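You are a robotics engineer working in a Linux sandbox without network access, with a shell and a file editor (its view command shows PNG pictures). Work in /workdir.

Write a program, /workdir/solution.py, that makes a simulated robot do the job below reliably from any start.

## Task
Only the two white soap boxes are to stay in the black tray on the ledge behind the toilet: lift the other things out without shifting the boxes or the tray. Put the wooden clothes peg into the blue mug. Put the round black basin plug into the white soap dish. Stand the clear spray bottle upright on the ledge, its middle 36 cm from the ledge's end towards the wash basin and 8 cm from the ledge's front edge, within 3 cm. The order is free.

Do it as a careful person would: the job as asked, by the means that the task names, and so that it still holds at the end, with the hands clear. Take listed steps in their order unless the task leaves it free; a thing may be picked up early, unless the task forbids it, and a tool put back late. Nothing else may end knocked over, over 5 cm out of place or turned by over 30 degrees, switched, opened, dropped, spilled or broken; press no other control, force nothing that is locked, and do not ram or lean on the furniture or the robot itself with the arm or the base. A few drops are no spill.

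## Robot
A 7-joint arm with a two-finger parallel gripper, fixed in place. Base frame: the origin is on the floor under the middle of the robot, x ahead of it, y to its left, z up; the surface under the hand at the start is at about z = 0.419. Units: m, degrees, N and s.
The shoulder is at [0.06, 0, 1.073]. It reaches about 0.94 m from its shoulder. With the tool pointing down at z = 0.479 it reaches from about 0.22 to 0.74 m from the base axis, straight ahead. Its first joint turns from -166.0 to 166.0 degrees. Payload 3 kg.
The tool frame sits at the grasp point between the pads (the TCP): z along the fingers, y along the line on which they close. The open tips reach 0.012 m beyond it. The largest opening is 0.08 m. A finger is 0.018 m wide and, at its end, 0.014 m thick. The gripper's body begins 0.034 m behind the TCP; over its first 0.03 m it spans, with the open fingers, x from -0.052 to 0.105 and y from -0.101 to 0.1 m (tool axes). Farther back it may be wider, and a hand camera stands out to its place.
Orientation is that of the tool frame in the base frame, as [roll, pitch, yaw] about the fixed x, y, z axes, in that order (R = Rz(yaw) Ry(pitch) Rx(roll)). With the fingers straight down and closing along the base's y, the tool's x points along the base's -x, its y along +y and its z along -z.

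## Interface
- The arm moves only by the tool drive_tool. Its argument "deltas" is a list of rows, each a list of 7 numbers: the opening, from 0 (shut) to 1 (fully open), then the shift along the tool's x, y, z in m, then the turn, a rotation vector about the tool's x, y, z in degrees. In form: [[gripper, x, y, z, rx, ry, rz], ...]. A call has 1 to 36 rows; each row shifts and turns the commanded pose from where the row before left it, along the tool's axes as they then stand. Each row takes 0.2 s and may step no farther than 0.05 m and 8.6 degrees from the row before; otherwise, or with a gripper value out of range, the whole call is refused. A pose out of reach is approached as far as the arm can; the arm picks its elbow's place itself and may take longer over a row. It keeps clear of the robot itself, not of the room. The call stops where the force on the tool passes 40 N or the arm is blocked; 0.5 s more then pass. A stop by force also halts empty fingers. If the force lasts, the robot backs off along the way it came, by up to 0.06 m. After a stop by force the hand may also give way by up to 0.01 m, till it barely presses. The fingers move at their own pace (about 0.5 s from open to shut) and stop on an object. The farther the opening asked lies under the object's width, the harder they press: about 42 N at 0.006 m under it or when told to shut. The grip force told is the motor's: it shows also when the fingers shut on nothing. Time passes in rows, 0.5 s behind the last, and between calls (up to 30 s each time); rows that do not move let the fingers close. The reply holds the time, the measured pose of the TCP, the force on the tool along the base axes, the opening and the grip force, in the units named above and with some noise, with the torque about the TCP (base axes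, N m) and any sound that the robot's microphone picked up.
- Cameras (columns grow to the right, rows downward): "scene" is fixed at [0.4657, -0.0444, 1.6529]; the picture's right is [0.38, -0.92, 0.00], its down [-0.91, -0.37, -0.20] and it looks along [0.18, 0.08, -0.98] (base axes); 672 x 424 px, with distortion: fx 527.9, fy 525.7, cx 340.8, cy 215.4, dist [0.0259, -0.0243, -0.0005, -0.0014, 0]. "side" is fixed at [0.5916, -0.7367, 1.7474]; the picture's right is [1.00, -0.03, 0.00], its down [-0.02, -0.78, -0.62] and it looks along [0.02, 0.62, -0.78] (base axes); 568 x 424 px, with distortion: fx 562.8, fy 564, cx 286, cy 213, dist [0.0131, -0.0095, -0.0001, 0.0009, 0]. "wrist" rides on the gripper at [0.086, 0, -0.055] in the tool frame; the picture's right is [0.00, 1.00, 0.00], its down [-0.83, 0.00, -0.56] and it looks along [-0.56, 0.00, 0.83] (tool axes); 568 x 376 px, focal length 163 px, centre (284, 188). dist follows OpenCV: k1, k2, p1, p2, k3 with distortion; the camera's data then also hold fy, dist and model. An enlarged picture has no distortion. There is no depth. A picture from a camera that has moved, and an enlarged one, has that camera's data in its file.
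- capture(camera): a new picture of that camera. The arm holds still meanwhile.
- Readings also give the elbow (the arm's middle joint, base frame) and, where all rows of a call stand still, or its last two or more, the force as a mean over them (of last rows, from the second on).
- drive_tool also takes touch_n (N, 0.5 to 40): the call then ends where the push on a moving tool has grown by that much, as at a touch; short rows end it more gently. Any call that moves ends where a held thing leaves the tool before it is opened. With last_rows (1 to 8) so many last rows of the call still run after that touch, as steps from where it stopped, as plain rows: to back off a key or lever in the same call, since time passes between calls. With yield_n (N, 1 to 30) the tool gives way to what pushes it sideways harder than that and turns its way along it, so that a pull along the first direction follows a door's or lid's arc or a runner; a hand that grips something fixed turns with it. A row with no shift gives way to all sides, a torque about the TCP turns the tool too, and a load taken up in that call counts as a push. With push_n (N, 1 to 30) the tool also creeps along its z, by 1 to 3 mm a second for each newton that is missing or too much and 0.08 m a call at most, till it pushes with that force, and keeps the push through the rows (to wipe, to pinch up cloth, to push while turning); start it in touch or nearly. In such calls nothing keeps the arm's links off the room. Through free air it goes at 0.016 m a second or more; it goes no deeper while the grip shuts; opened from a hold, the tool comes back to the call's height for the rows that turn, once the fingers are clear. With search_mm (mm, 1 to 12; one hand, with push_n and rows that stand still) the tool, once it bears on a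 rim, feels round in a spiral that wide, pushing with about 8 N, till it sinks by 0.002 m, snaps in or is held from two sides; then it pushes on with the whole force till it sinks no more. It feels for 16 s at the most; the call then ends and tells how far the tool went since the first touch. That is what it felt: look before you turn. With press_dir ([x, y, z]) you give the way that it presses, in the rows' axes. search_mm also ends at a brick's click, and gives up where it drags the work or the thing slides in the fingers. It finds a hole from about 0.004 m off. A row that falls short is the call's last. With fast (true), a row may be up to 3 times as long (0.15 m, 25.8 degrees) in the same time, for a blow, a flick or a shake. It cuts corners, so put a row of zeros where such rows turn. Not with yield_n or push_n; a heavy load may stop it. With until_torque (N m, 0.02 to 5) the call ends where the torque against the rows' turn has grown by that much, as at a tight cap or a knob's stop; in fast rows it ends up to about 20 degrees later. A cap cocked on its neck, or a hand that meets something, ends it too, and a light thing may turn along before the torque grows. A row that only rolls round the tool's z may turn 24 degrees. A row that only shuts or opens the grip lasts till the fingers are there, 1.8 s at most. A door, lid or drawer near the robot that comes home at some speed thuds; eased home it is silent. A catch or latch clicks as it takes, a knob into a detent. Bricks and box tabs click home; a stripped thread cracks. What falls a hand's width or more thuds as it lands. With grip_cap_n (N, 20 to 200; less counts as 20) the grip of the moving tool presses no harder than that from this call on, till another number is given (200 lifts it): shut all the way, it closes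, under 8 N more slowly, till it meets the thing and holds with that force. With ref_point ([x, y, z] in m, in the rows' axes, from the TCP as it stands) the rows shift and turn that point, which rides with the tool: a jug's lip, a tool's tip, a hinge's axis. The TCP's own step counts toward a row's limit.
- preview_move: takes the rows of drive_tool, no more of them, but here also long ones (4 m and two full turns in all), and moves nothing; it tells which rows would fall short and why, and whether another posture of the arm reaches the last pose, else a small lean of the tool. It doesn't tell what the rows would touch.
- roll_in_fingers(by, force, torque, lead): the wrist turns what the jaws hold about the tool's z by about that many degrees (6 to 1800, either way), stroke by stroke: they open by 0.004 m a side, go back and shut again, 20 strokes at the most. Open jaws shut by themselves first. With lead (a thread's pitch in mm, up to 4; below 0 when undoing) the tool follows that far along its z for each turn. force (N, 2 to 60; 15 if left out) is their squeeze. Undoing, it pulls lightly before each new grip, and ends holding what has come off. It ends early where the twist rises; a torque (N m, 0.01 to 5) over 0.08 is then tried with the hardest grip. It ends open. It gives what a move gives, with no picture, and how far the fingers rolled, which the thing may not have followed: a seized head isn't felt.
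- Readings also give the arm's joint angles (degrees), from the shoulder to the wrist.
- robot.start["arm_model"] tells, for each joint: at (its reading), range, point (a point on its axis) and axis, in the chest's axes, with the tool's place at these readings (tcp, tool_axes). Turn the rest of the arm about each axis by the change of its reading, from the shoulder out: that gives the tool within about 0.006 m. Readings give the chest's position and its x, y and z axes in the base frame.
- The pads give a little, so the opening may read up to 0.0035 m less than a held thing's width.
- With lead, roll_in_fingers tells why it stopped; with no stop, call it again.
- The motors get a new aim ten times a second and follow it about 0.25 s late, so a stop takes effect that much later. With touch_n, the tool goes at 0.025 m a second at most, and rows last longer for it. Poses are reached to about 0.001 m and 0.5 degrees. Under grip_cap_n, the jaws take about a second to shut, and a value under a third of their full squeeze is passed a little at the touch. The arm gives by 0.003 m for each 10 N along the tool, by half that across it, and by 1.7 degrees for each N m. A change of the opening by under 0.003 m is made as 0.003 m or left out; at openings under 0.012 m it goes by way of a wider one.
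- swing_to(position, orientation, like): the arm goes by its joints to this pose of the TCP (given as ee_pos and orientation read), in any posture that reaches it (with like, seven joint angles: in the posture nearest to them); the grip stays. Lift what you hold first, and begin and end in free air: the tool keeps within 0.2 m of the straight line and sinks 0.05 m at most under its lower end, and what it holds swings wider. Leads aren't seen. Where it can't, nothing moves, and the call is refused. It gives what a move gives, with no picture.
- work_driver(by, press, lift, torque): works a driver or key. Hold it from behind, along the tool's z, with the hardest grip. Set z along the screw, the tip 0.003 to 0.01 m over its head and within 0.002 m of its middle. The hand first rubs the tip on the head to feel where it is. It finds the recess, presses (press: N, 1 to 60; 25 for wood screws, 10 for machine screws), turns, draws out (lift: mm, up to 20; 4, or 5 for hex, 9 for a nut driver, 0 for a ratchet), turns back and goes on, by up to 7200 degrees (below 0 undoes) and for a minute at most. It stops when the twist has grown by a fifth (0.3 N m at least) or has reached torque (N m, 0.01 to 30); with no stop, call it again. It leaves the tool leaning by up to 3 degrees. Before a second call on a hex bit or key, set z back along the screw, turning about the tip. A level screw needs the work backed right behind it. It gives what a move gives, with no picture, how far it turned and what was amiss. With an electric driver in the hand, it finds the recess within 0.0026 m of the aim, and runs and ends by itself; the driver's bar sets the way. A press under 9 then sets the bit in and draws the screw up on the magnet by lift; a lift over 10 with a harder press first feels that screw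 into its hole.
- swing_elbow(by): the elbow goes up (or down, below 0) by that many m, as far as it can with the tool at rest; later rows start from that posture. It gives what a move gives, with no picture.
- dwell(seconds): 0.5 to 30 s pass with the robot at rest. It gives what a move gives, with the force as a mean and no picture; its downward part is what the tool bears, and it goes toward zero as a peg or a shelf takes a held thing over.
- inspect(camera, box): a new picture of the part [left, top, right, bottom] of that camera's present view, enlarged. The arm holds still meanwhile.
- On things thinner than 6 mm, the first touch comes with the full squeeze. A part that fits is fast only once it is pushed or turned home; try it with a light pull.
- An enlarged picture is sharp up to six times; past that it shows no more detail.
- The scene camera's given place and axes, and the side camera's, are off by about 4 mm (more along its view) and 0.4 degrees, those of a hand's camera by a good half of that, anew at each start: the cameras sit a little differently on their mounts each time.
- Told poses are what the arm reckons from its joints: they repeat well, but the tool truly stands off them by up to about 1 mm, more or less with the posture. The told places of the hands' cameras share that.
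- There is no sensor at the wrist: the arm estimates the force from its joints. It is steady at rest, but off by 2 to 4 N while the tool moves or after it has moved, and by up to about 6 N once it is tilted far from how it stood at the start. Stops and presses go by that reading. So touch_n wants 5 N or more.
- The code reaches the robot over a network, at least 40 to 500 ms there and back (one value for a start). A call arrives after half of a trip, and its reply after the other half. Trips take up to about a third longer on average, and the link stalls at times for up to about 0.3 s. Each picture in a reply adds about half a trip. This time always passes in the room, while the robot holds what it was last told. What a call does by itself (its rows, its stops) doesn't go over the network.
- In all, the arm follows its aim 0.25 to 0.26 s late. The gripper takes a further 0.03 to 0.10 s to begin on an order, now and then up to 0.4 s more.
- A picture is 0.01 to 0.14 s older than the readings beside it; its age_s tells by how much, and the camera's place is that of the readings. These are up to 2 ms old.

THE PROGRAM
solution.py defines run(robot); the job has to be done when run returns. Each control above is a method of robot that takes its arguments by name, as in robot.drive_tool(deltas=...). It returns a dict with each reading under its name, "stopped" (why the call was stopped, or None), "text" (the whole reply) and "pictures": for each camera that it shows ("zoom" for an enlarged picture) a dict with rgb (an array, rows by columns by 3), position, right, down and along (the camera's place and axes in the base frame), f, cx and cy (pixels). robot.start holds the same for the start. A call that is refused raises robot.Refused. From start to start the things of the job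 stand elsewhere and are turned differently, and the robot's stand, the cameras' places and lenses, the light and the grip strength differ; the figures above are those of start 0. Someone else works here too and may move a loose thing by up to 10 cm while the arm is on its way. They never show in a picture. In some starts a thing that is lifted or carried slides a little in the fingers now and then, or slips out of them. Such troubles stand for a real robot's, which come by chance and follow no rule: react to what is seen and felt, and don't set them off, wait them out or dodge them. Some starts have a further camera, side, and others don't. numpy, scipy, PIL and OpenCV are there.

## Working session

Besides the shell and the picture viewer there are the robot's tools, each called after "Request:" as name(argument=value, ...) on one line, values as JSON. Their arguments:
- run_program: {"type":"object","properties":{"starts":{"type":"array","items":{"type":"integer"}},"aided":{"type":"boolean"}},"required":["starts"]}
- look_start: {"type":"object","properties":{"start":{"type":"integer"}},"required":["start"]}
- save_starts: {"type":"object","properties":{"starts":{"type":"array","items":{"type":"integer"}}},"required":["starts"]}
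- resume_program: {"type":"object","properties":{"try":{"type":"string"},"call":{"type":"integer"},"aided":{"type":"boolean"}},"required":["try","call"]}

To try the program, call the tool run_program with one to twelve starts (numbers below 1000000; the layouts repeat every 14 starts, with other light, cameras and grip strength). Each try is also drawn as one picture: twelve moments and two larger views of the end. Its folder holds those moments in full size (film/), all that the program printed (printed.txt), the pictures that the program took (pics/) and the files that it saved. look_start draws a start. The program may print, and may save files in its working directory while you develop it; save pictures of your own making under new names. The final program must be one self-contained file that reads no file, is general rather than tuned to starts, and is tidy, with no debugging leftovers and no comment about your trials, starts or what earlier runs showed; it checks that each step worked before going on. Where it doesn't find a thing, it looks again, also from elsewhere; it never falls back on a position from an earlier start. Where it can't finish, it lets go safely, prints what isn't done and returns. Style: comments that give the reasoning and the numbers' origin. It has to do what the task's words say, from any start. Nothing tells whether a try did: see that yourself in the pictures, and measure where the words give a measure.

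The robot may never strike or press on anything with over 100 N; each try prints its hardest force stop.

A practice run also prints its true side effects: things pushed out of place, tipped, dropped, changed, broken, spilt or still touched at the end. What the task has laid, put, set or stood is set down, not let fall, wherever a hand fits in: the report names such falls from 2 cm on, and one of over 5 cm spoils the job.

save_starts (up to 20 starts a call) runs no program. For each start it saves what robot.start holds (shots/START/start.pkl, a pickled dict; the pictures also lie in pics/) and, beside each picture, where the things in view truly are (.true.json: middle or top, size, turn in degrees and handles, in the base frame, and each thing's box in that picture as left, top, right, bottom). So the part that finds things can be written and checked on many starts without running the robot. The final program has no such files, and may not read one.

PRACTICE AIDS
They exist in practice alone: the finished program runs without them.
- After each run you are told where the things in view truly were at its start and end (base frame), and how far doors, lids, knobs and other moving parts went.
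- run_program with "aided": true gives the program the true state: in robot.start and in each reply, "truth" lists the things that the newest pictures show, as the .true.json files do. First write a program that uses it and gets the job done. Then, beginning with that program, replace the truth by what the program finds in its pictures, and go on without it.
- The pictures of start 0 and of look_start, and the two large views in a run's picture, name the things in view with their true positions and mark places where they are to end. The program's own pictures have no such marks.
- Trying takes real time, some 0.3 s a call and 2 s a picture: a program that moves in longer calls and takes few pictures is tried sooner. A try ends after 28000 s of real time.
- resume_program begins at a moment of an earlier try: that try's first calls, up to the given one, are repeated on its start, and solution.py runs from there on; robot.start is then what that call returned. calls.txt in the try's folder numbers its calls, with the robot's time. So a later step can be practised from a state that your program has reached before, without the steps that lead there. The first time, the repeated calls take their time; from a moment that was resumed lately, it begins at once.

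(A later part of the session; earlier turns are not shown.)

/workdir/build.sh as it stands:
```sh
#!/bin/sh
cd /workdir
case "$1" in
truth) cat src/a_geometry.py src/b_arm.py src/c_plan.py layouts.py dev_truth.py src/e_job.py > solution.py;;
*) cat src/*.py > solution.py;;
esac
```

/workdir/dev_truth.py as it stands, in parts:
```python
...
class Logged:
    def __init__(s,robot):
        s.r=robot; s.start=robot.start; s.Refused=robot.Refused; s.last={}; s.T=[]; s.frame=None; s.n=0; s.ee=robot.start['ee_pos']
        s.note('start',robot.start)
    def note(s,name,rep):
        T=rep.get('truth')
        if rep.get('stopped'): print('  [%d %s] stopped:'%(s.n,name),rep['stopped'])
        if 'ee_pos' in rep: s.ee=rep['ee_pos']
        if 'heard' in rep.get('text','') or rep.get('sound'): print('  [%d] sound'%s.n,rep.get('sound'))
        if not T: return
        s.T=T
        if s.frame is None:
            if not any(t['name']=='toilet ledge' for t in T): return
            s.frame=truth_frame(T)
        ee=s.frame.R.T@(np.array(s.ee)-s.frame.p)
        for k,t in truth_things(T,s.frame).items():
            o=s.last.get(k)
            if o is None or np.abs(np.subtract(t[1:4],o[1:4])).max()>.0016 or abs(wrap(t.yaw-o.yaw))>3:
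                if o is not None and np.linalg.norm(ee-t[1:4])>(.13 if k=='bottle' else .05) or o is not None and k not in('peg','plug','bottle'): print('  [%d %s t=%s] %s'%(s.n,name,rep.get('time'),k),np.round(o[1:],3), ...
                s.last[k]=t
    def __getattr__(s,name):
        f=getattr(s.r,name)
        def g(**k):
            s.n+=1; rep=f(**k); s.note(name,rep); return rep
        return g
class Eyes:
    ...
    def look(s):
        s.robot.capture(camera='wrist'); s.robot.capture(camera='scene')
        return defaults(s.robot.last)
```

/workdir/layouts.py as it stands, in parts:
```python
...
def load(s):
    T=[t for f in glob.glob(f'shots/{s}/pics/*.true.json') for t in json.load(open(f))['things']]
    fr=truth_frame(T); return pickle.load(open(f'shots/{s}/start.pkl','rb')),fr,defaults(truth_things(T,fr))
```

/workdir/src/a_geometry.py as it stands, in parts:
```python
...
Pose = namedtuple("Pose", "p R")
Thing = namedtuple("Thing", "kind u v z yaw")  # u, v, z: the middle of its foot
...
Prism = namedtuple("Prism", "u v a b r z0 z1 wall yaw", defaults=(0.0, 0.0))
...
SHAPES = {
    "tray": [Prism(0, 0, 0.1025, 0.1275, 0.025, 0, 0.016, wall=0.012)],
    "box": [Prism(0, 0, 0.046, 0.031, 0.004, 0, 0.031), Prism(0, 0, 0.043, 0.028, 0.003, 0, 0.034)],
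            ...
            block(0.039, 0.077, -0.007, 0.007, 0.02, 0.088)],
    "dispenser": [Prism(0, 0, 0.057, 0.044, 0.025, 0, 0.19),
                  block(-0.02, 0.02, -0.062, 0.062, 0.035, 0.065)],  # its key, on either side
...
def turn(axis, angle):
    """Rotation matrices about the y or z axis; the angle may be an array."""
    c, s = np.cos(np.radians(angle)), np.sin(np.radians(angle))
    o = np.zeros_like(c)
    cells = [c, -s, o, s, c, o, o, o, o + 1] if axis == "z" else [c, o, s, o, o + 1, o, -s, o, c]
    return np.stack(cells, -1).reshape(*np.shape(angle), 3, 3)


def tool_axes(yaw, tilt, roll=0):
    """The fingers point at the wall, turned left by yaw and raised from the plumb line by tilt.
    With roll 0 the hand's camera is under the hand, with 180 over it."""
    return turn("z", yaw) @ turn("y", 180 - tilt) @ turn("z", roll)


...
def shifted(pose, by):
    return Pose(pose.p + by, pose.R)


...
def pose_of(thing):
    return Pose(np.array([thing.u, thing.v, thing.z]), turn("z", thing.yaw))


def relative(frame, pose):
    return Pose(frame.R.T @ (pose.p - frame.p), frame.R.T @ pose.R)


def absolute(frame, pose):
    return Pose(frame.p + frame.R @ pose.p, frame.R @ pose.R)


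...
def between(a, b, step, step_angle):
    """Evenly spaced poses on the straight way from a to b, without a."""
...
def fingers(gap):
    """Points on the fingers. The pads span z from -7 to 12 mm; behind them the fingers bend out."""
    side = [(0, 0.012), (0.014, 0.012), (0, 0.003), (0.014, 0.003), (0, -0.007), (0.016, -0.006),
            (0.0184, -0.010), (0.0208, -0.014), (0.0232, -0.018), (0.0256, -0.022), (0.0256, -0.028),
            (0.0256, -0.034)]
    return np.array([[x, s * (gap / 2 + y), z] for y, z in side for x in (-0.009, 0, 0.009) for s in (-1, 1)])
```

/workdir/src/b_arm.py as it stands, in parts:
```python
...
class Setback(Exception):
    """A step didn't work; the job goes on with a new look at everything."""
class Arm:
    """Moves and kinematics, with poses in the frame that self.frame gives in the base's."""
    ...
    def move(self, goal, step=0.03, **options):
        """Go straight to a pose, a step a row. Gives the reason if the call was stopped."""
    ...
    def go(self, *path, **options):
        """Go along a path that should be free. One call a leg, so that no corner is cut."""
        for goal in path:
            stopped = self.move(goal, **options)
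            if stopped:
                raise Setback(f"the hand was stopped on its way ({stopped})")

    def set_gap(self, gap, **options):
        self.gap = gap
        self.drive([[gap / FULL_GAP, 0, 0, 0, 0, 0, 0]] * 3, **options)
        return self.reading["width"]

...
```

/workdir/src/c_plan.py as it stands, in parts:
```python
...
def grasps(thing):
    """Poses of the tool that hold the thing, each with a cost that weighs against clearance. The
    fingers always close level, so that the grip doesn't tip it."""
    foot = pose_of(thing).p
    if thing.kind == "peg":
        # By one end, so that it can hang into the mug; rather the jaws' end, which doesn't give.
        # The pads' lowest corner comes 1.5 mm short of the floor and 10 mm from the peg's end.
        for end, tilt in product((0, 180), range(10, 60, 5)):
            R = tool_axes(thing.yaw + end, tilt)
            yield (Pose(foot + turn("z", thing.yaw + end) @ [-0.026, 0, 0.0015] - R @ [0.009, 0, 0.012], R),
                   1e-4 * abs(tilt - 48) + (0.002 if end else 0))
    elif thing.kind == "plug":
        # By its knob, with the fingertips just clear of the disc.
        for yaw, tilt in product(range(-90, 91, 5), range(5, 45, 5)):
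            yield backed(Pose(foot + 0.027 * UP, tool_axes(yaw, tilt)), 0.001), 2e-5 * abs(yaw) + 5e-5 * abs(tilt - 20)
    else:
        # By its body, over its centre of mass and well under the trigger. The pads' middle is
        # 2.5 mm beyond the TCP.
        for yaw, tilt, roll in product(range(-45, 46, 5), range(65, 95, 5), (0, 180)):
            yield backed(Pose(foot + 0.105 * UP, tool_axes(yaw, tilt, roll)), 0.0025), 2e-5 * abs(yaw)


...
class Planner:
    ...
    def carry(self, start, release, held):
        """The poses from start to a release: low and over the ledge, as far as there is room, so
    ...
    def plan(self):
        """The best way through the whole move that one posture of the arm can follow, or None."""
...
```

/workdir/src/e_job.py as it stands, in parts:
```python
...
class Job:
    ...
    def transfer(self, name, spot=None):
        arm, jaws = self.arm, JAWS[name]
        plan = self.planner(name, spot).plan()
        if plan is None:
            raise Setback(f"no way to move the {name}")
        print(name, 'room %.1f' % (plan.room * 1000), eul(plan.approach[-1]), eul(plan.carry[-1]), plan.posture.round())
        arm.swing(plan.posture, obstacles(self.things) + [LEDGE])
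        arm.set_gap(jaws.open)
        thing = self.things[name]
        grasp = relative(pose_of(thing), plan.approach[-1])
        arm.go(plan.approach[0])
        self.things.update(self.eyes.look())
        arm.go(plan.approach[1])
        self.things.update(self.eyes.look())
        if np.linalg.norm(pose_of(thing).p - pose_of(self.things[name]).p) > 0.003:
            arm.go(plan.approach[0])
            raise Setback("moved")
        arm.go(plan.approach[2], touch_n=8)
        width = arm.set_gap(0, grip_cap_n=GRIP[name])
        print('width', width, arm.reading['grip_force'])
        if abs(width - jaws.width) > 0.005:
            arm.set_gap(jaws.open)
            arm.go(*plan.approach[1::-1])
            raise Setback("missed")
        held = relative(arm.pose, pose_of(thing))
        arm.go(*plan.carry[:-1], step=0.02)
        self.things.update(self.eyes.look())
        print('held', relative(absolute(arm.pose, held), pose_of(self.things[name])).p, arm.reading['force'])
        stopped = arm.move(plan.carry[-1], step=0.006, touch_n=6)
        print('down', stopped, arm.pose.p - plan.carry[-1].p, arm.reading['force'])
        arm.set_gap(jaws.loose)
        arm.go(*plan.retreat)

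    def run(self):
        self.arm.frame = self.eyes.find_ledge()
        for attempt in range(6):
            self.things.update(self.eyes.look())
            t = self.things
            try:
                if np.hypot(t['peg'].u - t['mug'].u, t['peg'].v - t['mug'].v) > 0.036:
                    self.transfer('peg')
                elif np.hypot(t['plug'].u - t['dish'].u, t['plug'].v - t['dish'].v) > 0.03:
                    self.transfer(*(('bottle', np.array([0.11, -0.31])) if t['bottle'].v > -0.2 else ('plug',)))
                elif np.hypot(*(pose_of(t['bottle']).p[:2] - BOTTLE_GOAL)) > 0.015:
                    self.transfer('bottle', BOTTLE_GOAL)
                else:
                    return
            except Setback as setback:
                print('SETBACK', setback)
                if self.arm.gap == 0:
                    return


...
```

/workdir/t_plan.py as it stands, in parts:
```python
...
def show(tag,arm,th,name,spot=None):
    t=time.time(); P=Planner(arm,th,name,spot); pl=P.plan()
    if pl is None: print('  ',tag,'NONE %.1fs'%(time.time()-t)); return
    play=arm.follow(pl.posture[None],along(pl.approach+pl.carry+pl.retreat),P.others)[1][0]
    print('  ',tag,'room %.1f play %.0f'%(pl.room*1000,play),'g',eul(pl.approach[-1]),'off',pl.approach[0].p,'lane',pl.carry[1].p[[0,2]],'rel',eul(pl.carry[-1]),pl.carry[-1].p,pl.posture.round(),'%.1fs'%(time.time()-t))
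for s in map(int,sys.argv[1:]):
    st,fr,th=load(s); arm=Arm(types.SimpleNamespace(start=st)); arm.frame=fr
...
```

View /workdir/runs/008_start0/film.png

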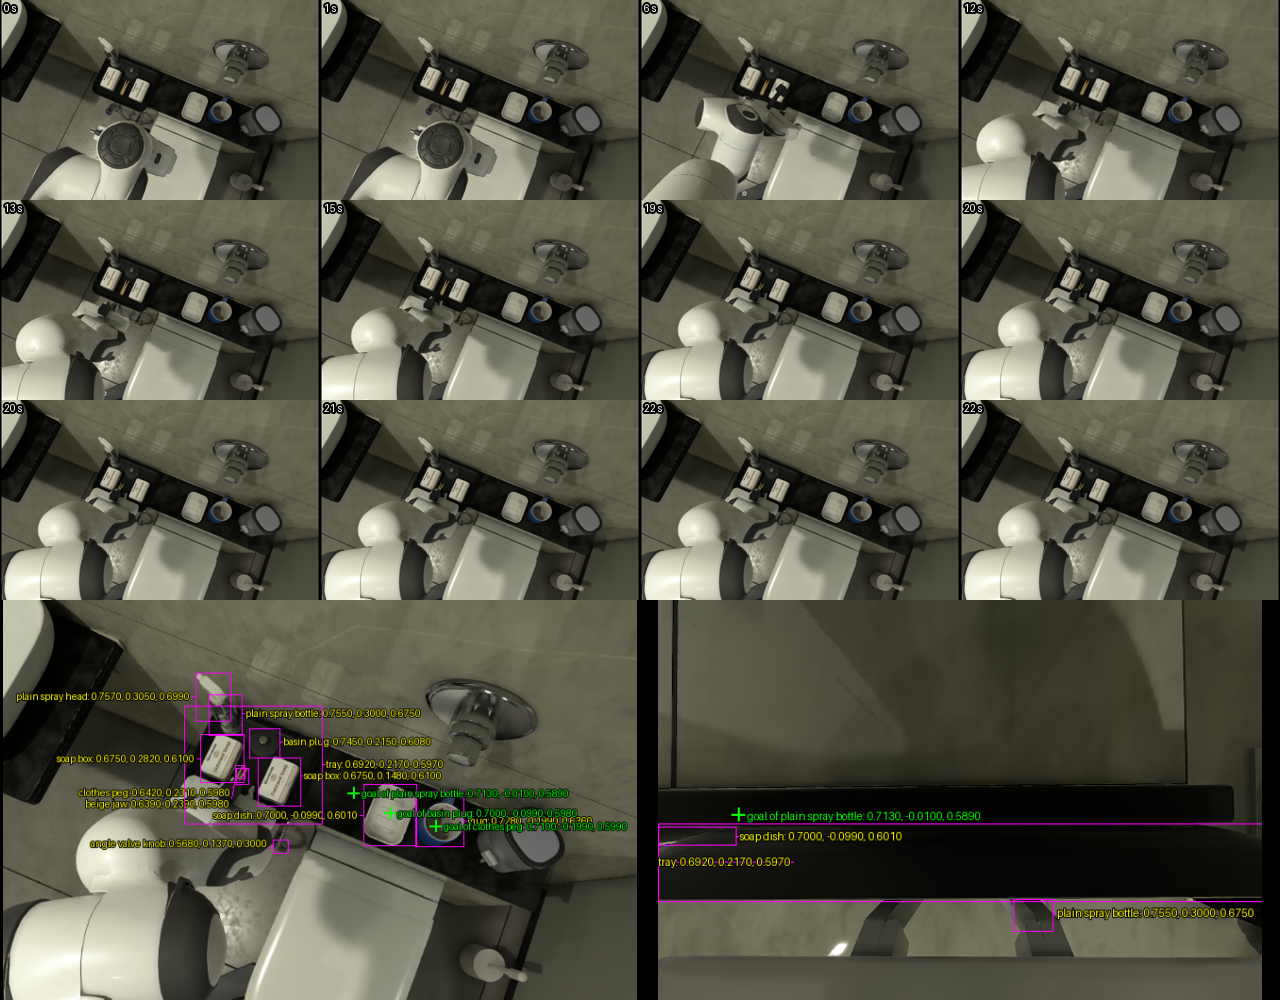

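```bash
cd /workdir; cat runs/008_start0/calls.txt | cut -c1-400; ls runs/008_start0/pics; cat runs/008_start0/printed.txt
```

```text
1 0.2 s capture
2 0.5 s capture
3 4.1 s swing_to
4 6.2 s swing_to
5 8.3 s swing_to
6 10.3 s swing_to
7 11.9 s drive_tool
8 12.8 s drive_tool
9 13.1 s capture
10 13.4 s capture
11 14.7 s drive_tool
12 14.9 s capture
13 15.2 s capture
14 18.4 s drive_tool
15 18.6 s capture
16 18.9 s capture
17 19.3 s capture
18 19.7 s capture
19 20.0 s capture
20 20.4 s capture
21 20.7 s capture
22 21.0 s capture
23 21.4 s capture
24 21.7 s capture
000_scene.json
000_scene.png
000_side.json
000_side.png
000_wrist.json
000_wrist.png
001_wrist.json
001_wrist.png
002_scene.json
002_scene.png
011_wrist.json
011_wrist.png
012_scene.json
012_scene.png
014_wrist.json
014_wrist.png
015_scene.json
015_scene.png
017_wrist.json
017_wrist.png
018_scene.json
018_scene.png
019_wrist.json
019_wrist.png
020_scene.json
020_scene.png
021_wrist.json
021_wrist.png
022_scene.json
022_scene.png
023_wrist.json
023_wrist.png
024_scene.json
024_scene.png
025_wrist.json
025_wrist.png
026_scene.json
026_scene.png
peg room 5.2 (0,55,0) (-20,30,180) [  20.   48.    7.  124. -149.   50. -191.]
  [14 drive_tool] stopped: stopped in row 2: the force on the tool changed by as much as was asked; the commanded pose now lies on the row's line, as far along as the tool got
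SETBACK the hand was stopped on its way (stopped in row 2: the force on the tool changed by as much as was asked; the commanded pose now lies on the row's line, as far along as the tool got)
SETBACK no way to move the peg
SETBACK no way to move the peg
SETBACK no way to move the peg
SETBACK no way to move the peg
SETBACK no way to move the peg
```

```bash
cd /workdir; python - <<'E'
import cv2,numpy as np
ims=[cv2.resize(cv2.imread(f'runs/008_start0/pics/{n}_scene.png')[120:260,170:350],None,fx=2.4,fy=2.4,interpolation=cv2.INTER_CUBIC) for n in('002','012','015','018')]
w=[cv2.resize(cv2.imread(f'runs/008_start0/pics/{n}_wrist.png'),(ims[0].shape[1],286)) for n in('001','011','014','017')]
cv2.imwrite('v/a.png',np.vstack([np.hstack(ims),np.hstack(w)]))
E
```

```text
(no output)
```

View /workdir/v/a.png

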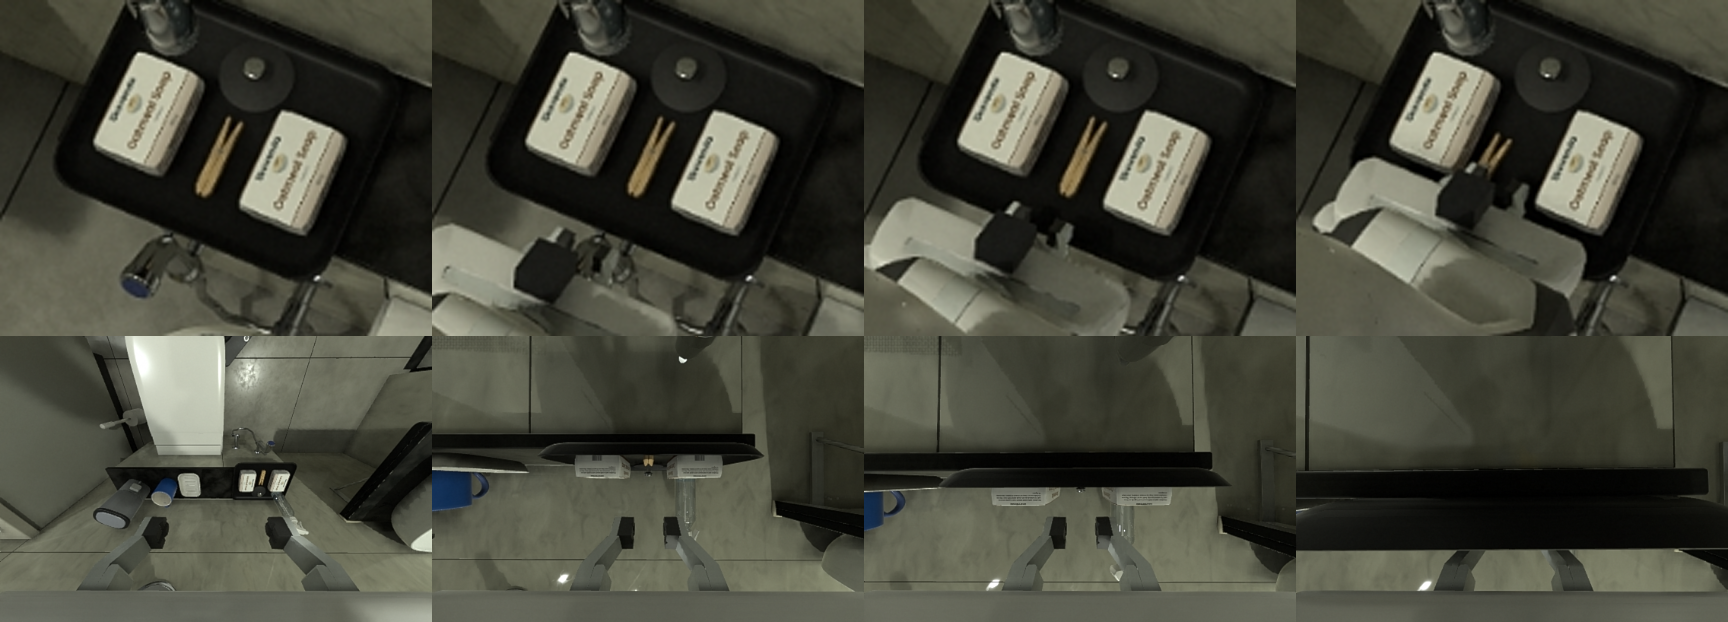

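```bash
cd /workdir
python - <<'E'
s=open('src/a_geometry.py').read()
s=s.replace('''"tray": [Prism(0, 0, 0.1025, 0.1275, 0.025, 0, 0.016, wall=0.012)],''','''"tray": [Prism(0, 0, 0.1025, 0.1275, 0.025, 0, z, wall)  # its rim slopes
             for z, wall in ((0.016, 0.004), (0.011, 0.008), (0.007, 0.012))],''')
s=s.replace("side = [(0, 0.012), (0.014, 0.012),","side = [(0, 0.012), (0.007, 0.012), (0.014, 0.012),")
open('src/a_geometry.py','w').write(s)
s=open('src/c_plan.py').read()
old=s[s.index("        for end, tilt in product((0, 180), range(10, 60, 5)):"):s.index("    elif thing.kind == \"plug\":\n        # By its knob")]
new='''        for end, x, z, tilt, roll in product((0, 180), (0.028, 0.025, 0.02), (0.0015, 0.0035), range(0, 60, 5), (0, 180)):
            corner = foot + turn("z", thing.yaw + end) @ [-x, 0, z]
            yield (Pose(corner - tool_axes(thing.yaw + end, tilt) @ [0.009, 0, 0.012], tool_axes(thing.yaw + end, tilt, roll)),
                   3e-5 * abs(tilt - 45) + 0.3 * abs(x - 0.025) + 0.6 * (z - 0.0015) + 0.002 * bool(end) + 0.003 * (not roll))
'''
s=s.replace(old,new)
open('src/c_plan.py','w').write(s)
E
cat > t_dbg.py <<'E'
import sys
src=open('t_plan.py').read()
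exec(src[:src.index('for s in map')])
for s in map(int,sys.argv[1:]):
    st,fr,th=load(s); arm=Arm(types.SimpleNamespace(start=st)); arm.frame=fr
    print(s,{k:np.round(th[k][1:],3).tolist() for k in('dish','mug','dispenser')})
    show('peg',arm,th,'peg')
    show('peg moved',arm,th|{'peg':Thing('peg',.0096,-.115,.004,-8.)},'peg')
E
python t_dbg.py 0 1 3 6 7 8 9 11 12
```

```text
0 {'dish': [0.067, -0.449, 0.0, 0.0], 'mug': [0.076, -0.549, 0.0, 0.0], 'dispenser': [0.09, -0.694, 0.0, -125.0]}
   peg room 6.4 play 13 g (0,55,180) off [-0.076 -0.135  0.081] lane [-0.001  0.068] rel (-20,30,0) [ 0.075 -0.548  0.109] [  20.   48.    7.  124. -149.   50.  -11.] 2.2s
   peg moved NONE 0.1s
1 {'dish': [0.067, -0.452, 0.0, 0.0], 'mug': [0.076, -0.551, 0.0, 0.0], 'dispenser': [0.093, -0.696, 0.0, -125.0]}
   peg room 6.4 play 18 g (0,55,180) off [-0.076 -0.135  0.081] lane [-0.001  0.091] rel (-10,35,0) [ 0.073 -0.551  0.109] [  59.   54.   14.  110. -145.   45.  -23.] 1.6s
   peg moved NONE 0.1s
3 {'dish': [0.056, -0.494, 0.0, -180.0], 'mug': [0.076, -0.593, 0.0, 0.0], 'dispenser': [0.09, -0.718, 0.0, -125.0]}
   peg room 4.0 play 15 g (0,45,180) off [-0.064 -0.135  0.089] lane [0.005 0.068] rel (-20,35,-0) [ 0.076 -0.593  0.109] [   9.   53.    5.  103. -149.   24.  -23.] 1.3s
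   peg moved NONE 0.1s
6 {'dish': [0.097, -0.469, 0.0, -15.0], 'mug': [0.048, -0.58, 0.0, 0.0], 'dispenser': [0.09, -0.705, 0.0, -125.0]}
   peg room 6.9 play 11 g (0,55,180) off [-0.077 -0.135  0.081] lane [-0.002  0.126] rel (-10,30,-0) [ 0.047 -0.58   0.109] [  10.   49.   16.  125. -150.   54.  -17.] 1.2s
   peg moved NONE 0.1s
7 {'dish': [0.046, -0.48, 0.0, 0.0], 'mug': [0.125, -0.579, 0.0, -177.0], 'dispenser': [0.071, -0.725, 0.0, -125.0]}
   peg room 6.4 play 12 g (0,55,180) off [-0.076 -0.135  0.081] lane [-0.001  0.068] rel (-30,50,0) [ 0.116 -0.574  0.109] [  53.   56.   19.  110. -146.   48.  -27.] 1.2s
   peg moved NONE 0.1s
8 {'dish': [0.067, -0.478, 0.0, 95.0], 'mug': [0.076, -0.615, 0.0, 0.0], 'dispenser': [0.09, -0.74, 0.0, -125.0]}
   peg room 6.4 play 14 g (0,55,180) off [-0.076 -0.135  0.081] lane [-0.001  0.068] rel (-20,30,0) [ 0.075 -0.614  0.109] [  19.   50.    5.  116. -149.   44.  -13.] 1.7s
   peg moved NONE 0.1s
9 {'dish': [0.071, -0.481, 0.0, 44.0], 'mug': [0.076, -0.607, 0.0, 0.0], 'dispenser': [0.09, -0.732, 0.0, -125.0]}
   peg room 6.4 play 9 g (0,55,180) off [-0.076 -0.135  0.081] lane [-0.001  0.068] rel (-40,30,0) [ 0.074 -0.606  0.109] [ -11.   48.  -10.  123. -154.   43.    3.] 4.8s
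   peg moved NONE 0.1s
11 {'dish': [0.033, -0.472, 0.0, 92.0], 'mug': [0.075, -0.607, 0.0, 0.0], 'dispenser': [0.09, -0.732, 0.0, -125.0]}
   peg room 6.4 play 14 g (0,55,180) off [-0.077 -0.135  0.081] lane [-0.002  0.068] rel (-20,30,0) [ 0.074 -0.606  0.109] [  22.   50.    3.  115. -149.   43.  -11.] 1.4s
   peg moved NONE 0.1s
12 {'dish': [0.066, -0.449, 0.0, 0.0], 'mug': [0.076, -0.548, 0.0, 0.0], 'dispenser': [0.09, -0.694, 0.0, -125.0]}
   peg room 3.4 play 12 g (0,25,180) off [-0.045 -0.135  0.102] lane [0.009 0.093] rel (-10,50,-0) [ 0.076 -0.548  0.109] [ 53.  43.  -7. 118. 151.   7.  33.] 0.8s
   peg moved NONE 0.1s
```

```bash
cd /workdir; python - <<'E'
s=open('src/e_job.py').read()
old=s[s.index("        grasp = relative(pose_of(thing)"):s.index("        width = arm.set_gap(0")]
new='''        arm.go(plan.approach[0])
        way = [plan.approach[0]]
        for pose in between(*plan.approach[:2], 0.04, 90) + between(*plan.approach[1:], 0.015, 90) + [None]:
            self.things.update(self.eyes.look())
            if np.linalg.norm(pose_of(thing).p - pose_of(self.things[name]).p) > 0.003:
                arm.go(*way[::-1])
                raise Setback("moved")
            if pose:
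                stopped = arm.move(pose, touch_n=7)
                if stopped:
                    print('at', arm.pose.p - plan.approach[-1].p, arm.reading['force'])
                    arm.go(*way[::-1])
                    raise Setback("touched")
                way.append(pose)
'''
s=s.replace(old,new)
s=s.replace('''        arm.go(*plan.carry[:-1], step=0.02)
''','''        try:
            arm.go(*plan.carry[:-1], step=0.02)
        except Setback:
            print('width', arm.reading['width'], 'tcp', arm.pose.p, self.eyes.look()[name])
            arm.set_gap(jaws.open)
            arm.go(shifted(arm.pose, np.array([-0.06, 0, 0.04])))
            raise
''')
s=s.replace("print('held', relative(absolute(arm.pose, held), pose_of(self.things[name])).p, arm.reading['force'])","print('held', arm.robot.held(name, arm.pose) - self.h0, arm.reading['width'], arm.reading['force'])")
s=s.replace("        held = relative(arm.pose, pose_of(thing))\n","        held = relative(arm.pose, pose_of(thing)); self.h0 = arm.robot.held(name, arm.pose)\n")
s=s.replace("range(6):\n            self.things","range(9):\n            self.things")
s=s.replace("if self.arm.gap == 0:","if self.arm.gap == 0 or 'no way' in str(setback):")
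open('src/e_job.py','w').write(s)
s=open('dev_truth.py').read()
s=s.replace("if o is not None and np.linalg.norm(ee-t[1:4])>(.13 if k=='bottle' else .05) or o is not None and k not in('peg','plug','bottle'): print","if o is not None and not (s.grip>5 and np.linalg.norm(ee-t[1:4])<(.13 if k=='bottle' else .06)): print")
s=s.replace("        if 'ee_pos' in rep: s.ee=rep['ee_pos']","        if 'ee_pos' in rep: s.ee=rep['ee_pos']; s.grip=rep['grip_force']")
s=s.replace("    def __getattr__","""    def held(s,k,pose):
        n={'peg':'clothes peg','plug':'basin plug','bottle':'plain spray bottle'}[k]
        t=[t for t in s.T if t['name']==n]
        return np.r_[1000*pose.R.T@(s.frame.R.T@(t[0]['centre']-s.frame.p)-pose.p),t[0]['tilt']].round(1) if t else np.full(4,np.nan)
    def __getattr__""")
s=s.replace("print('  [%d %s] stopped:'%(s.n,name),rep['stopped'])","print('  [%d %s] stopped:'%(s.n,name),rep['stopped'][:70])")
s=s.replace("s.robot.capture(camera='wrist'); s.robot.capture(camera='scene')","s.robot.capture(camera='wrist')")
s=s.replace("        if 'heard' in rep.get('text','') or rep.get('sound'): print('  [%d] sound'%s.n,rep.get('sound'))\n","        for k in set(rep)-s.keys: print('  [%d] new key'%s.n,k,rep[k])\n")
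s=s.replace("        s.note('start'","        s.keys=set(robot.start)|{'stopped','text'}\n        s.note('start'")
open('dev_truth.py','w').write(s)
E
./build.sh truth
```

```text
(no output)
```

Request:
run_program(starts=[1,3,7], aided=true)

```text
start 1: the program ran to its end; ended at 95 s after 71 calls; force stops 0; side effects: ledge spray is still touched; ledge spray/cap is still touched; ledge spray trigger is still touched; picture: runs/009_start1/film.png
truly, at the start (base frame, m): clothes peg middle [0.356, 0.655, 0.598], turned 45.0 degrees; mug middle [0.692, 0.408, 0.636], turned 45.0 degrees; plain spray bottle middle [0.357, 0.781, 0.675], turned -65.0 degrees; toilet ledge top [0.617, 0.462, 0.589], turned -45.0 degrees; basin plug middle [0.41, 0.714, 0.608], turned -45.0 degrees; soap dish middle [0.602, 0.459, 0.601], turned 45.0 degrees; dispenser lid middle [0.793, 0.304, 0.771], turned -80.0 degrees; flush button middle [0.654, 0.456, 0.998], slid to -0.0 (shut 0.0, open 0.012)
truly, at the end (base frame, m): clothes peg middle [0.684, 0.384, 0.634], turned 105.0 degrees; mug middle [0.692, 0.408, 0.636], turned 45.0 degrees; plain spray bottle middle [0.302, 0.768, 0.713], turned -47.0 degrees; toilet ledge top [0.617, 0.462, 0.589], turned -45.0 degrees; basin plug middle [0.41, 0.714, 0.608], turned -45.0 degrees; soap dish middle [0.602, 0.459, 0.601], turned 45.0 degrees; plain spray head middle [0.298, 0.77, 0.738], turned -47.0 degrees; plain spray trigger middle [0.286, 0.776, 0.806], turned to -0.0 degrees (shut 0.0, open 22.0); soap box middle [0.313, 0.711, 0.61], turned 45.0 degrees; tray middle [0.371, 0.679, 0.597], turned -45.0 degrees; soap box middle [0.408, 0.618, 0.61], turned 45.0 degrees; hand spray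 trigger middle [0.288, 0.645, 0.465], turned to -0.0 degrees (shut 0.0, open 10.0); hand spray middle [0.259, 0.615, 0.445], turned -45.0 degrees
truly, parts that move: flush button slides from 0 (shut) to 12 (open) mm: -0 at the start, -0 to -0 on the way, -0 at the end; dispenser key slides from 0 (shut) to 8 (open) mm: -0 at the start, -0 to -0 on the way, -0 at the end; beige jaw turns from 0 (shut) to 16 (open) degrees: -0 at the start, -0 to -0 on the way, -0 at the end; toilet lid turns from 0 (shut) to 99 (open) degrees: -0 at the start, -0 to -0 on the way, -0 at the end; hand spray trigger turns from 0 (shut) to 10 (open) degrees: -0 at the start, -0 to -0 on the way, -0 at the end; angle valve knob turns from 0 (shut) to 90 (open) degrees: 90 at the start, 90 to 90 on the way, 90 at the end; plain spray trigger turns from 0 (shut) to 22 (open) degrees: -0 at the start, -0 to -0 on the way, -0 at the end
-210.0]
  [54] new key taken 
  [55] new key joints allow a turn about the tool's z of [140.0, -210.0]
  [56] new key taken 
  [57] new key joints allow a turn about the tool's z of [140.0, -210.0]
  [58] new key taken 
  [59] new key joints allow a turn about the tool's z of [140.0, -200.0]
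  [60] new key taken 
  [61] new key mean force [-0.37, 2.03, -0.68]
  [61] new key joints allow a turn about the tool's z of [140.0, -200.0]
width 0.0443 23.5
  [62 drive_tool] stopped: stopped in row 3: the held thing left the tool; the commanded pose is 
  [62] new key stopped in row 3 the held thing left the tool; the commanded pose is now the measured one
  [62] new key joints allow a turn about the tool's z of [140.0, -210.0]
  [62 drive_tool t=84.6] bottle [ 0.122 -0.051  0.004 70.   ] -> [ 0.125 -0.051  0.004 78.   ] tcp [ 0.12  -0.05   0.156]
  [63] new key taken 
width 0.0274 tcp [ 0.1195 -0.0504  0.1563] Thing(kind='bottle', u=np.float64(0.12454772721475249), v=np.float64(-0.05058517369298894), z=0.0040000000000000036, yaw=np.float64(78.0))
  [64] new key mean force [0.99, 1.83, -1.89]
  [64] new key joints allow a turn about the tool's z of [140.0, -210.0]
  [64 drive_tool t=86.9] bottle [ 0.125 -0.051  0.004 78.   ] -> [ 0.123 -0.031  0.004 81.   ] tcp [ 0.12  -0.051  0.156]
  [65] new key joints allow a turn about the tool's z of [140.0, -230.0]
  [65 drive_tool t=88.5] bottle [ 0.123 -0.031  0.004 81.   ] -> [ 0.074 -0.022  0.039 88.   ] tcp [ 0.06  -0.05   0.196]
SETBACK the hand was stopped on its way (stopped in row 3: the held thing left the tool; the commanded pose is now the measured one)
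  [66] new key taken 
bottle room 12.5 (0,90,180) (-5,90,180) [ 107.   69.  -25.   91. -122.   59.   -5.]
SETBACK no free way to the next posture
  [67] new key taken 
bottle room 12.5 (0,90,180) (-5,90,180) [ 107.   69.  -25.   91. -122.   59.   -5.]
SETBACK no free way to the next posture
  [68] new key taken 
bottle room 12.5 (0,90,180) (-5,90,180) [ 107.   69.  -25.   91. -122.   59.   -5.]
SETBACK no free way to the next posture
  [69] new key taken 
bottle room 12.5 (0,90,180) (-5,90,180) [ 107.   69.  -25.   91. -122.   59.   -5.]
SETBACK no free way to the next posture
  [70] new key taken 
bottle room 12.5 (0,90,180) (-5,90,180) [ 107.   69.  -25.   91. -122.   59.   -5.]
SETBACK no free way to the next posture
  [71] new key taken 
bottle room 12.5 (0,90,180) (-5,90,180) [ 107.   69.  -25.   91. -122.   59.   -5.]
SETBACK no free way to the next posture

start 3: the program ran to its end; ended at 193 s after 211 calls; force stops 0; side effects: none; picture: runs/009_start3/film.png
truly, at the start (base frame, m): clothes peg middle [0.765, 0.161, 0.598], turned 0.0 degrees; mug middle [0.828, -0.293, 0.636], turned 0.0 degrees; plain spray bottle middle [0.855, 0.25, 0.675], turned -110.0 degrees; toilet ledge top [0.813, -0.16, 0.589], turned -90.0 degrees; basin plug middle [0.845, 0.165, 0.608], turned -90.0 degrees; soap dish middle [0.789, -0.194, 0.601], turned 180.0 degrees; flush button middle [0.835, -0.19, 0.998], slid to -0.0 (shut 0.0, open 0.012)
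truly, at the end (base frame, m): clothes peg middle [0.834, -0.303, 0.632], turned -166.0 degrees; mug middle [0.828, -0.293, 0.636], turned 0.0 degrees; plain spray bottle middle [0.844, -0.009, 0.671], turned -120.0 degrees; toilet ledge top [0.813, -0.16, 0.589], turned -90.0 degrees; basin plug middle [0.845, 0.166, 0.608], turned -90.0 degrees; soap dish middle [0.789, -0.194, 0.601], turned 180.0 degrees; tray middle [0.792, 0.167, 0.597], turned -90.0 degrees; soap box middle [0.775, 0.232, 0.61], turned 0.0 degrees; soap box middle [0.775, 0.094, 0.61], turned -2.0 degrees; plain spray head middle [0.847, -0.004, 0.695], turned -120.0 degrees; hand spray trigger middle [0.71, 0.202, 0.465], turned to -0.0 degrees (shut 0.0, open 10.0); hand spray middle [0.668, 0.202, 0.445], turned -90.0 degrees; angle valve knob middle [0.668, 0.087, 0.3], turned to 90.0 degrees (shut 0.0, open 90.0)
truly, parts that move: flush button slides from 0 (shut) to 12 (open) mm: -0 at the start, -0 to -0 on the way, -0 at the end; beige jaw turns from 0 (shut) to 16 (open) degrees: -0 at the start, -0 to -0 on the way, -0 at the end; hand spray trigger turns from 0 (shut) to 10 (open) degrees: -0 at the start, -0 to -0 on the way, -0 at the end; angle valve knob turns from 0 (shut) to 90 (open) degrees: 90 at the start, 90 to 90 on the way, 90 at the end; dispenser key slides from 0 (shut) to 8 (open) mm: -0 at the start, -0 to -0 on the way, -0 at the end; plain spray trigger turns from 0 (shut) to 22 (open) degrees: -0 at the start, -0 to -0 on the way, -0 at the end
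1, 0.01, -0.03]
  [172] new key joints allow a turn about the tool's z of [130.0, -260.0]
  [173] new key joints allow a turn about the tool's z of [130.0, -260.0]
  [174] new key taken 
  [175] new key joints allow a turn about the tool's z of [120.0, -250.0]
  [176] new key taken 
  [177] new key joints allow a turn about the tool's z of [120.0, -250.0]
  [178] new key taken 
  [179] new key joints allow a turn about the tool's z of [120.0, -250.0]
  [180] new key taken 
  [181] new key joints allow a turn about the tool's z of [120.0, -240.0]
  [182] new key taken 
  [183] new key joints allow a turn about the tool's z of [120.0, -240.0]
  [184] new key taken 
  [185] new key joints allow a turn about the tool's z of [110.0, -240.0]
  [186] new key taken 
  [187] new key mean force [1.54, -0.3, 1.62]
  [187] new key joints allow a turn about the tool's z of [110.0, -240.0]
width 0.013 27.0
  [188] new key mean force [1.33, -0.08, 1.39]
  [188] new key joints allow a turn about the tool's z of [110.0, -240.0]
  [189] new key joints allow a turn about the tool's z of [120.0, -250.0]
  [190] new key joints allow a turn about the tool's z of [130.0, -260.0]
SETBACK missed
  [191] new key taken 
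plug room 11.9 (0,20,0) (-40,20,0) [14. 67. -2. 76. -8. 18. 21.]
  [193] new key mean force [2.3, -0.56, 0.05]
  [193] new key joints allow a turn about the tool's z of [130.0, -260.0]
  [194] new key joints allow a turn about the tool's z of [130.0, -250.0]
  [195] new key taken 
  [196] new key joints allow a turn about the tool's z of [120.0, -250.0]
  [197] new key taken 
  [198] new key joints allow a turn about the tool's z of [120.0, -250.0]
  [199] new key taken 
  [200] new key joints allow a turn about the tool's z of [120.0, -250.0]
  [201] new key taken 
  [202] new key joints allow a turn about the tool's z of [120.0, -240.0]
  [203] new key taken 
  [204] new key joints allow a turn about the tool's z of [120.0, -240.0]
  [205] new key taken 
  [206] new key joints allow a turn about the tool's z of [110.0, -240.0]
  [207] new key taken 
  [208] new key mean force [1.26, -0.88, -0.2]
  [208] new key joints allow a turn about the tool's z of [110.0, -240.0]
width 0.013 26.8
  [209] new key mean force [1.23, -0.83, -0.19]
  [209] new key joints allow a turn about the tool's z of [110.0, -240.0]
  [210] new key joints allow a turn about the tool's z of [120.0, -250.0]
  [211] new key joints allow a turn about the tool's z of [130.0, -260.0]
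SETBACK missed

start 7: the program ran to its end; ended at 233 s after 211 calls; force stops 0; side effects: none; picture: runs/009_start7/film.png
truly, at the start (base frame, m): clothes peg middle [0.356, 0.655, 0.598], turned 45.0 degrees; mug middle [0.72, 0.396, 0.636], turned -132.0 degrees; plain spray bottle middle [0.357, 0.781, 0.675], turned -65.0 degrees; toilet ledge top [0.617, 0.462, 0.589], turned -45.0 degrees; basin plug middle [0.41, 0.714, 0.608], turned -45.0 degrees; soap dish middle [0.607, 0.424, 0.601], turned 45.0 degrees; dispenser lid middle [0.798, 0.268, 0.771], turned -80.0 degrees; dispenser key middle [0.753, 0.26, 0.639], slid to -0.0 (shut 0.0, open 0.008); flush button middle [0.654, 0.456, 0.998], slid to -0.0 (shut 0.0, open 0.012)
truly, at the end (base frame, m): clothes peg middle [0.725, 0.415, 0.626], turned 6.0 degrees; mug middle [0.72, 0.396, 0.636], turned -132.0 degrees; plain spray bottle middle [0.532, 0.589, 0.671], turned -75.0 degrees; toilet ledge top [0.617, 0.462, 0.589], turned -45.0 degrees; basin plug middle [0.41, 0.714, 0.608], turned -45.0 degrees; soap dish middle [0.607, 0.424, 0.601], turned 45.0 degrees; tray middle [0.371, 0.678, 0.597], turned -45.0 degrees; soap box middle [0.313, 0.712, 0.61], turned 45.0 degrees; soap box middle [0.408, 0.617, 0.61], turned 45.0 degrees; plain spray head middle [0.531, 0.595, 0.695], turned -75.0 degrees; hand spray middle [0.259, 0.615, 0.445], turned -45.0 degrees; angle valve knob middle [0.34, 0.534, 0.3], turned to 90.0 degrees (shut 0.0, open 90.0); beige jaw middle [0.723, 0.407, 0.629], turned to -0.0 degrees (shut 0.0, open 16.0)
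truly, parts that move: dispenser key slides from 0 (shut) to 8 (open) mm: -0 at the start, -0 to -0 on the way, -0 at the end; flush button slides from 0 (shut) to 12 (open) mm: -0 at the start, -0 to -0 on the way, -0 at the end; toilet lid turns from 0 (shut) to 99 (open) degrees: -0 at the start, -0 to -0 on the way, -0 at the end; beige jaw turns from 0 (shut) to 16 (open) degrees: -0 at the start, -0 to -0 on the way, -0 at the end; hand spray trigger turns from 0 (shut) to 10 (open) degrees: -0 at the start, -0 to -0 on the way, -0 at the end; angle valve knob turns from 0 (shut) to 90 (open) degrees: 90 at the start, 90 to 90 on the way, 90 at the end; plain spray trigger turns from 0 (shut) to 22 (open) degrees: -0 at the start, -0 to -0 on the way, -0 at the end
]
  [172] new key joints allow a turn about the tool's z of [120.0, -260.0]
  [173] new key joints allow a turn about the tool's z of [120.0, -260.0]
  [174] new key taken 
  [175] new key joints allow a turn about the tool's z of [110.0, -260.0]
  [176] new key taken 
  [177] new key joints allow a turn about the tool's z of [110.0, -260.0]
  [178] new key taken 
  [179] new key joints allow a turn about the tool's z of [110.0, -260.0]
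  [180] new key taken 
  [181] new key joints allow a turn about the tool's z of [110.0, -250.0]
  [182] new key taken 
  [183] new key joints allow a turn about the tool's z of [100.0, -250.0]
  [184] new key taken 
  [185] new key joints allow a turn about the tool's z of [100.0, -250.0]
  [186] new key taken 
  [187] new key mean force [0.81, -1.02, 1.25]
  [187] new key joints allow a turn about the tool's z of [100.0, -250.0]
width 0.0122 30.9
  [188] new key mean force [1.22, -0.93, 1.01]
  [188] new key joints allow a turn about the tool's z of [100.0, -250.0]
  [189] new key joints allow a turn about the tool's z of [110.0, -260.0]
  [190] new key joints allow a turn about the tool's z of [120.0, -260.0]
SETBACK missed
  [191] new key taken 
plug room 11.9 (0,20,0) (-40,20,0) [ 66.  66.  -2.  77. -16.  19.  35.]
  [193] new key mean force [-0.04, -0.22, -0.26]
  [193] new key joints allow a turn about the tool's z of [120.0, -260.0]
  [194] new key joints allow a turn about the tool's z of [120.0, -260.0]
  [195] new key taken 
  [196] new key joints allow a turn about the tool's z of [110.0, -260.0]
  [197] new key taken 
  [198] new key joints allow a turn about the tool's z of [110.0, -260.0]
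  [199] new key taken 
  [200] new key joints allow a turn about the tool's z of [110.0, -260.0]
  [201] new key taken 
  [202] new key joints allow a turn about the tool's z of [110.0, -250.0]
  [203] new key taken 
  [204] new key joints allow a turn about the tool's z of [100.0, -250.0]
  [205] new key taken 
  [206] new key joints allow a turn about the tool's z of [100.0, -250.0]
  [207] new key taken 
  [208] new key mean force [-0.16, -0.13, 2.33]
  [208] new key joints allow a turn about the tool's z of [100.0, -250.0]
width 0.0133 23.1
  [209] new key mean force [-0.15, -0.12, 2.12]
  [209] new key joints allow a turn about the tool's z of [100.0, -250.0]
  [210] new key joints allow a turn about the tool's z of [110.0, -260.0]
  [211] new key joints allow a turn about the tool's z of [120.0, -260.0]
SETBACK missed
```

```bash
cd /workdir; sed -i '/new key/d; /s.keys=/d' dev_truth.py; for s in 1 3 7; do echo == $s; grep -v 'new key' runs/009_start$s/printed.txt | head -24 | cut -c1-170; done; grep -h 'new key' runs/009*/printed.txt | sed 's/.*new key //' | cut -c1-12 | sort | uniq -c | sort -rn | head
```

```text
== 1
peg room 6.4 (0,55,180) (-10,35,0) [  59.   54.   14.  110. -145.   45.  -23.]
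  [10 drive_tool t=15.3] peg [ 0.032 -0.135  0.004  0.   ] -> [ 0.009 -0.154  0.004 -8.   ] tcp [-0.047 -0.135  0.051]
SETBACK moved
peg room 5.2 (-8,45,180) (-10,35,0) [  49.   58.   22.  108. -133.   43.  -35.]
width 0.0129 23.8
  [34 drive_tool t=47.2] peg [  0.018  -0.363   0.071 -62.   ] -> [  0.027  -0.554   0.109 165.   ] tcp [ 0.02  -0.552  0.177]
  [35 drive_tool t=48.6] peg [  0.027  -0.554   0.109 165.   ] -> [  0.084  -0.553   0.109 171.   ] tcp [ 0.076 -0.55   0.178]
held [-1.7 -1.6  1.7 84. ] 0.0127 [0.5, 0.3, -2.3]
  [37 drive_tool t=52.7] peg [  0.084  -0.553   0.109 171.   ] -> [  0.083  -0.554   0.04  167.   ] tcp [ 0.076 -0.552  0.109]
down None [-0.0005 -0.0006 -0.0003] [1.1, 0.7, 0.2]
  [38 drive_tool t=54.1] peg [  0.083  -0.554   0.04  167.   ] -> [ 0.069 -0.561  0.009 60.   ] tcp [ 0.076 -0.552  0.109]
bottle room 12.5 (5,90,180) (-5,90,180) [  93.   68.  -18.   88. -139.   61.   -3.]
solution.py:731: UserWarning: Gimbal lock detected. Setting third angle to zero since it is not possible to uniquely determine all angles.
  self.transfer(*(('bottle', np.array([0.11, -0.31])) if t['bottle'].v > -0.2 else ('plug',)))
width 0.0443 23.5
  [62 drive_tool] stopped: stopped in row 3: the held thing left the tool; the commanded pose is 
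  [62 drive_tool t=84.6] bottle [ 0.122 -0.051  0.004 70.   ] -> [ 0.125 -0.051  0.004 78.   ] tcp [ 0.12  -0.05   0.156]
width 0.0274 tcp [ 0.1195 -0.0504  0.1563] Thing(kind='bottle', u=np.float64(0.12454772721475249), v=np.float64(-0.05058517369298894), z=0.0040000000000000036, yaw=np.flo
  [64 drive_tool t=86.9] bottle [ 0.125 -0.051  0.004 78.   ] -> [ 0.123 -0.031  0.004 81.   ] tcp [ 0.12  -0.051  0.156]
  [65 drive_tool t=88.5] bottle [ 0.123 -0.031  0.004 81.   ] -> [ 0.074 -0.022  0.039 88.   ] tcp [ 0.06  -0.05   0.196]
SETBACK the hand was stopped on its way (stopped in row 3: the held thing left the tool; the commanded pose is now the measured one)
bottle room 12.5 (0,90,180) (-5,90,180) [ 107.   69.  -25.   91. -122.   59.   -5.]
SETBACK no free way to the next posture
bottle room 12.5 (0,90,180) (-5,90,180) [ 107.   69.  -25.   91. -122.   59.   -5.]
== 3
peg room 4.0 (0,45,180) (-20,35,-0) [   9.   53.    5.  103. -149.   24.  -23.]
width 0.0128 27.3
  [23 drive_tool t=24.8] peg [ 0.03  -0.134  0.032  0.   ] -> [  0.035  -0.364   0.066 -49.   ] tcp [ 0.012 -0.363  0.123]
  [23 drive_tool t=24.8] box2 [ 0.042 -0.202  0.004  0.   ] -> [ 0.042 -0.206  0.004 -2.   ] tcp [ 0.012 -0.363  0.123]
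  [24 drive_tool t=28.8] peg [  0.035  -0.364   0.066 -49.   ] -> [  0.041  -0.593   0.11  -19.   ] tcp [ 0.019 -0.593  0.175]
  [25 drive_tool t=30.0] peg [  0.041  -0.593   0.11  -19.   ] -> [  0.097  -0.593   0.11  -21.   ] tcp [ 0.076 -0.593  0.175]
held [-10.4  -0.5   7.5  98. ] 0.0124 [-0.2, 0.4, -0.5]
  [27 drive_tool t=33.3] peg [  0.097  -0.593   0.11  -21.   ] -> [  0.098  -0.593   0.044 -20.   ] tcp [ 0.077 -0.593  0.109]
down None [ 0.0004 -0.0001 -0.0001] [1.5, -0.4, 0.7]
  [28 drive_tool t=34.5] peg [  0.098  -0.593   0.044 -20.   ] -> [ 0.097 -0.601  0.007 48.   ] tcp [ 0.077 -0.593  0.109]
  [29 drive_tool t=35.5] peg [ 0.097 -0.601  0.007 48.   ] -> [   0.102   -0.607    0.007 -166.   ] tcp [ 0.077 -0.593  0.158]
bottle room 12.5 (0,90,180) (-10,90,180) [  44.   69.  -21.   89. -140.   60.    1.]
solution.py:731: UserWarning: Gimbal lock detected. Setting third angle to zero since it is not possible to uniquely determine all angles.
  self.transfer(*(('bottle', np.array([0.11, -0.31])) if t['bottle'].v > -0.2 else ('plug',)))
width 0.0432 26.8
held [-0.2 -0.6  0.7  0. ] 0.0432 [-1.6, 0.1, 0.1]
down None [0.001  0.0007 0.0011] [-2.0, -1.2, 2.7]
plug room 11.9 (0,20,0) (-40,20,0) [ 13.  67.  -1.  76. -12.  18.  23.]
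width 0.0132 26.6
SETBACK missed
plug room 11.9 (0,20,0) (-40,20,0) [ 13.  67.  -1.  76. -12.  18.  23.]
width 0.013 27.0
SETBACK missed
plug room 11.9 (0,20,0) (-40,20,0) [ 13.  67.  -1.  76. -12.  18.  23.]
== 7
peg room 6.4 (0,55,180) (-30,50,0) [  53.   56.   19.  110. -146.   48.  -27.]
width 0.0127 27.2
  [24 drive_tool t=33.4] peg [  0.054  -0.367   0.075 -57.   ] -> [  0.081  -0.576   0.112 -25.   ] tcp [ 0.06  -0.574  0.175]
  [25 drive_tool t=34.7] peg [  0.081  -0.576   0.112 -25.   ] -> [  0.138  -0.576   0.11  -26.   ] tcp [ 0.116 -0.573  0.174]
held [ -1.6  -0.2   0.  105. ] 0.0127 [1.5, -1.6, -0.2]
  [27 drive_tool t=38.5] peg [  0.138  -0.576   0.11  -26.   ] -> [  0.137  -0.577   0.046 -27.   ] tcp [ 0.116 -0.574  0.109]
down None [-0.0004 -0.0006  0.0004] [0.4, -1.7, 1.0]
  [28 drive_tool t=39.8] peg [  0.137  -0.577   0.046 -27.   ] -> [  0.126  -0.566   0.007 -39.   ] tcp [ 0.116 -0.574  0.11 ]
bottle room 12.5 (5,90,180) (-5,90,180) [  93.   68.  -18.   88. -139.   61.   -3.]
solution.py:731: UserWarning: Gimbal lock detected. Setting third angle to zero since it is not possible to uniquely determine all angles.
  self.transfer(*(('bottle', np.array([0.11, -0.31])) if t['bottle'].v > -0.2 else ('plug',)))
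width 0.0445 24.6
held [-0.6 -0.7 -0.8  0. ] 0.0445 [2.3, -2.8, 0.4]
down None [ 0.0001 -0.0003  0.0007] [1.7, -3.2, 1.7]
plug room 11.9 (0,20,0) (-40,20,0) [ 64.  66.  -0.  77. -20.  19.  37.]
width 0.0125 23.3
SETBACK missed
plug room 11.9 (0,20,0) (-40,20,0) [ 66.  66.  -2.  77. -16.  19.  35.]
width 0.013 23.5
SETBACK missed
plug room 11.9 (0,20,0) (-40,20,0) [ 66.  66.  -2.  77. -16.  19.  35.]
width 0.013 23.6
SETBACK missed
plug room 11.9 (0,20,0) (-40,20,0) [ 66.  66.  -2.  77. -16.  19.  35.]
    276 joints allow
    175 taken 
     61 mean force [
      1 stopped in r
```

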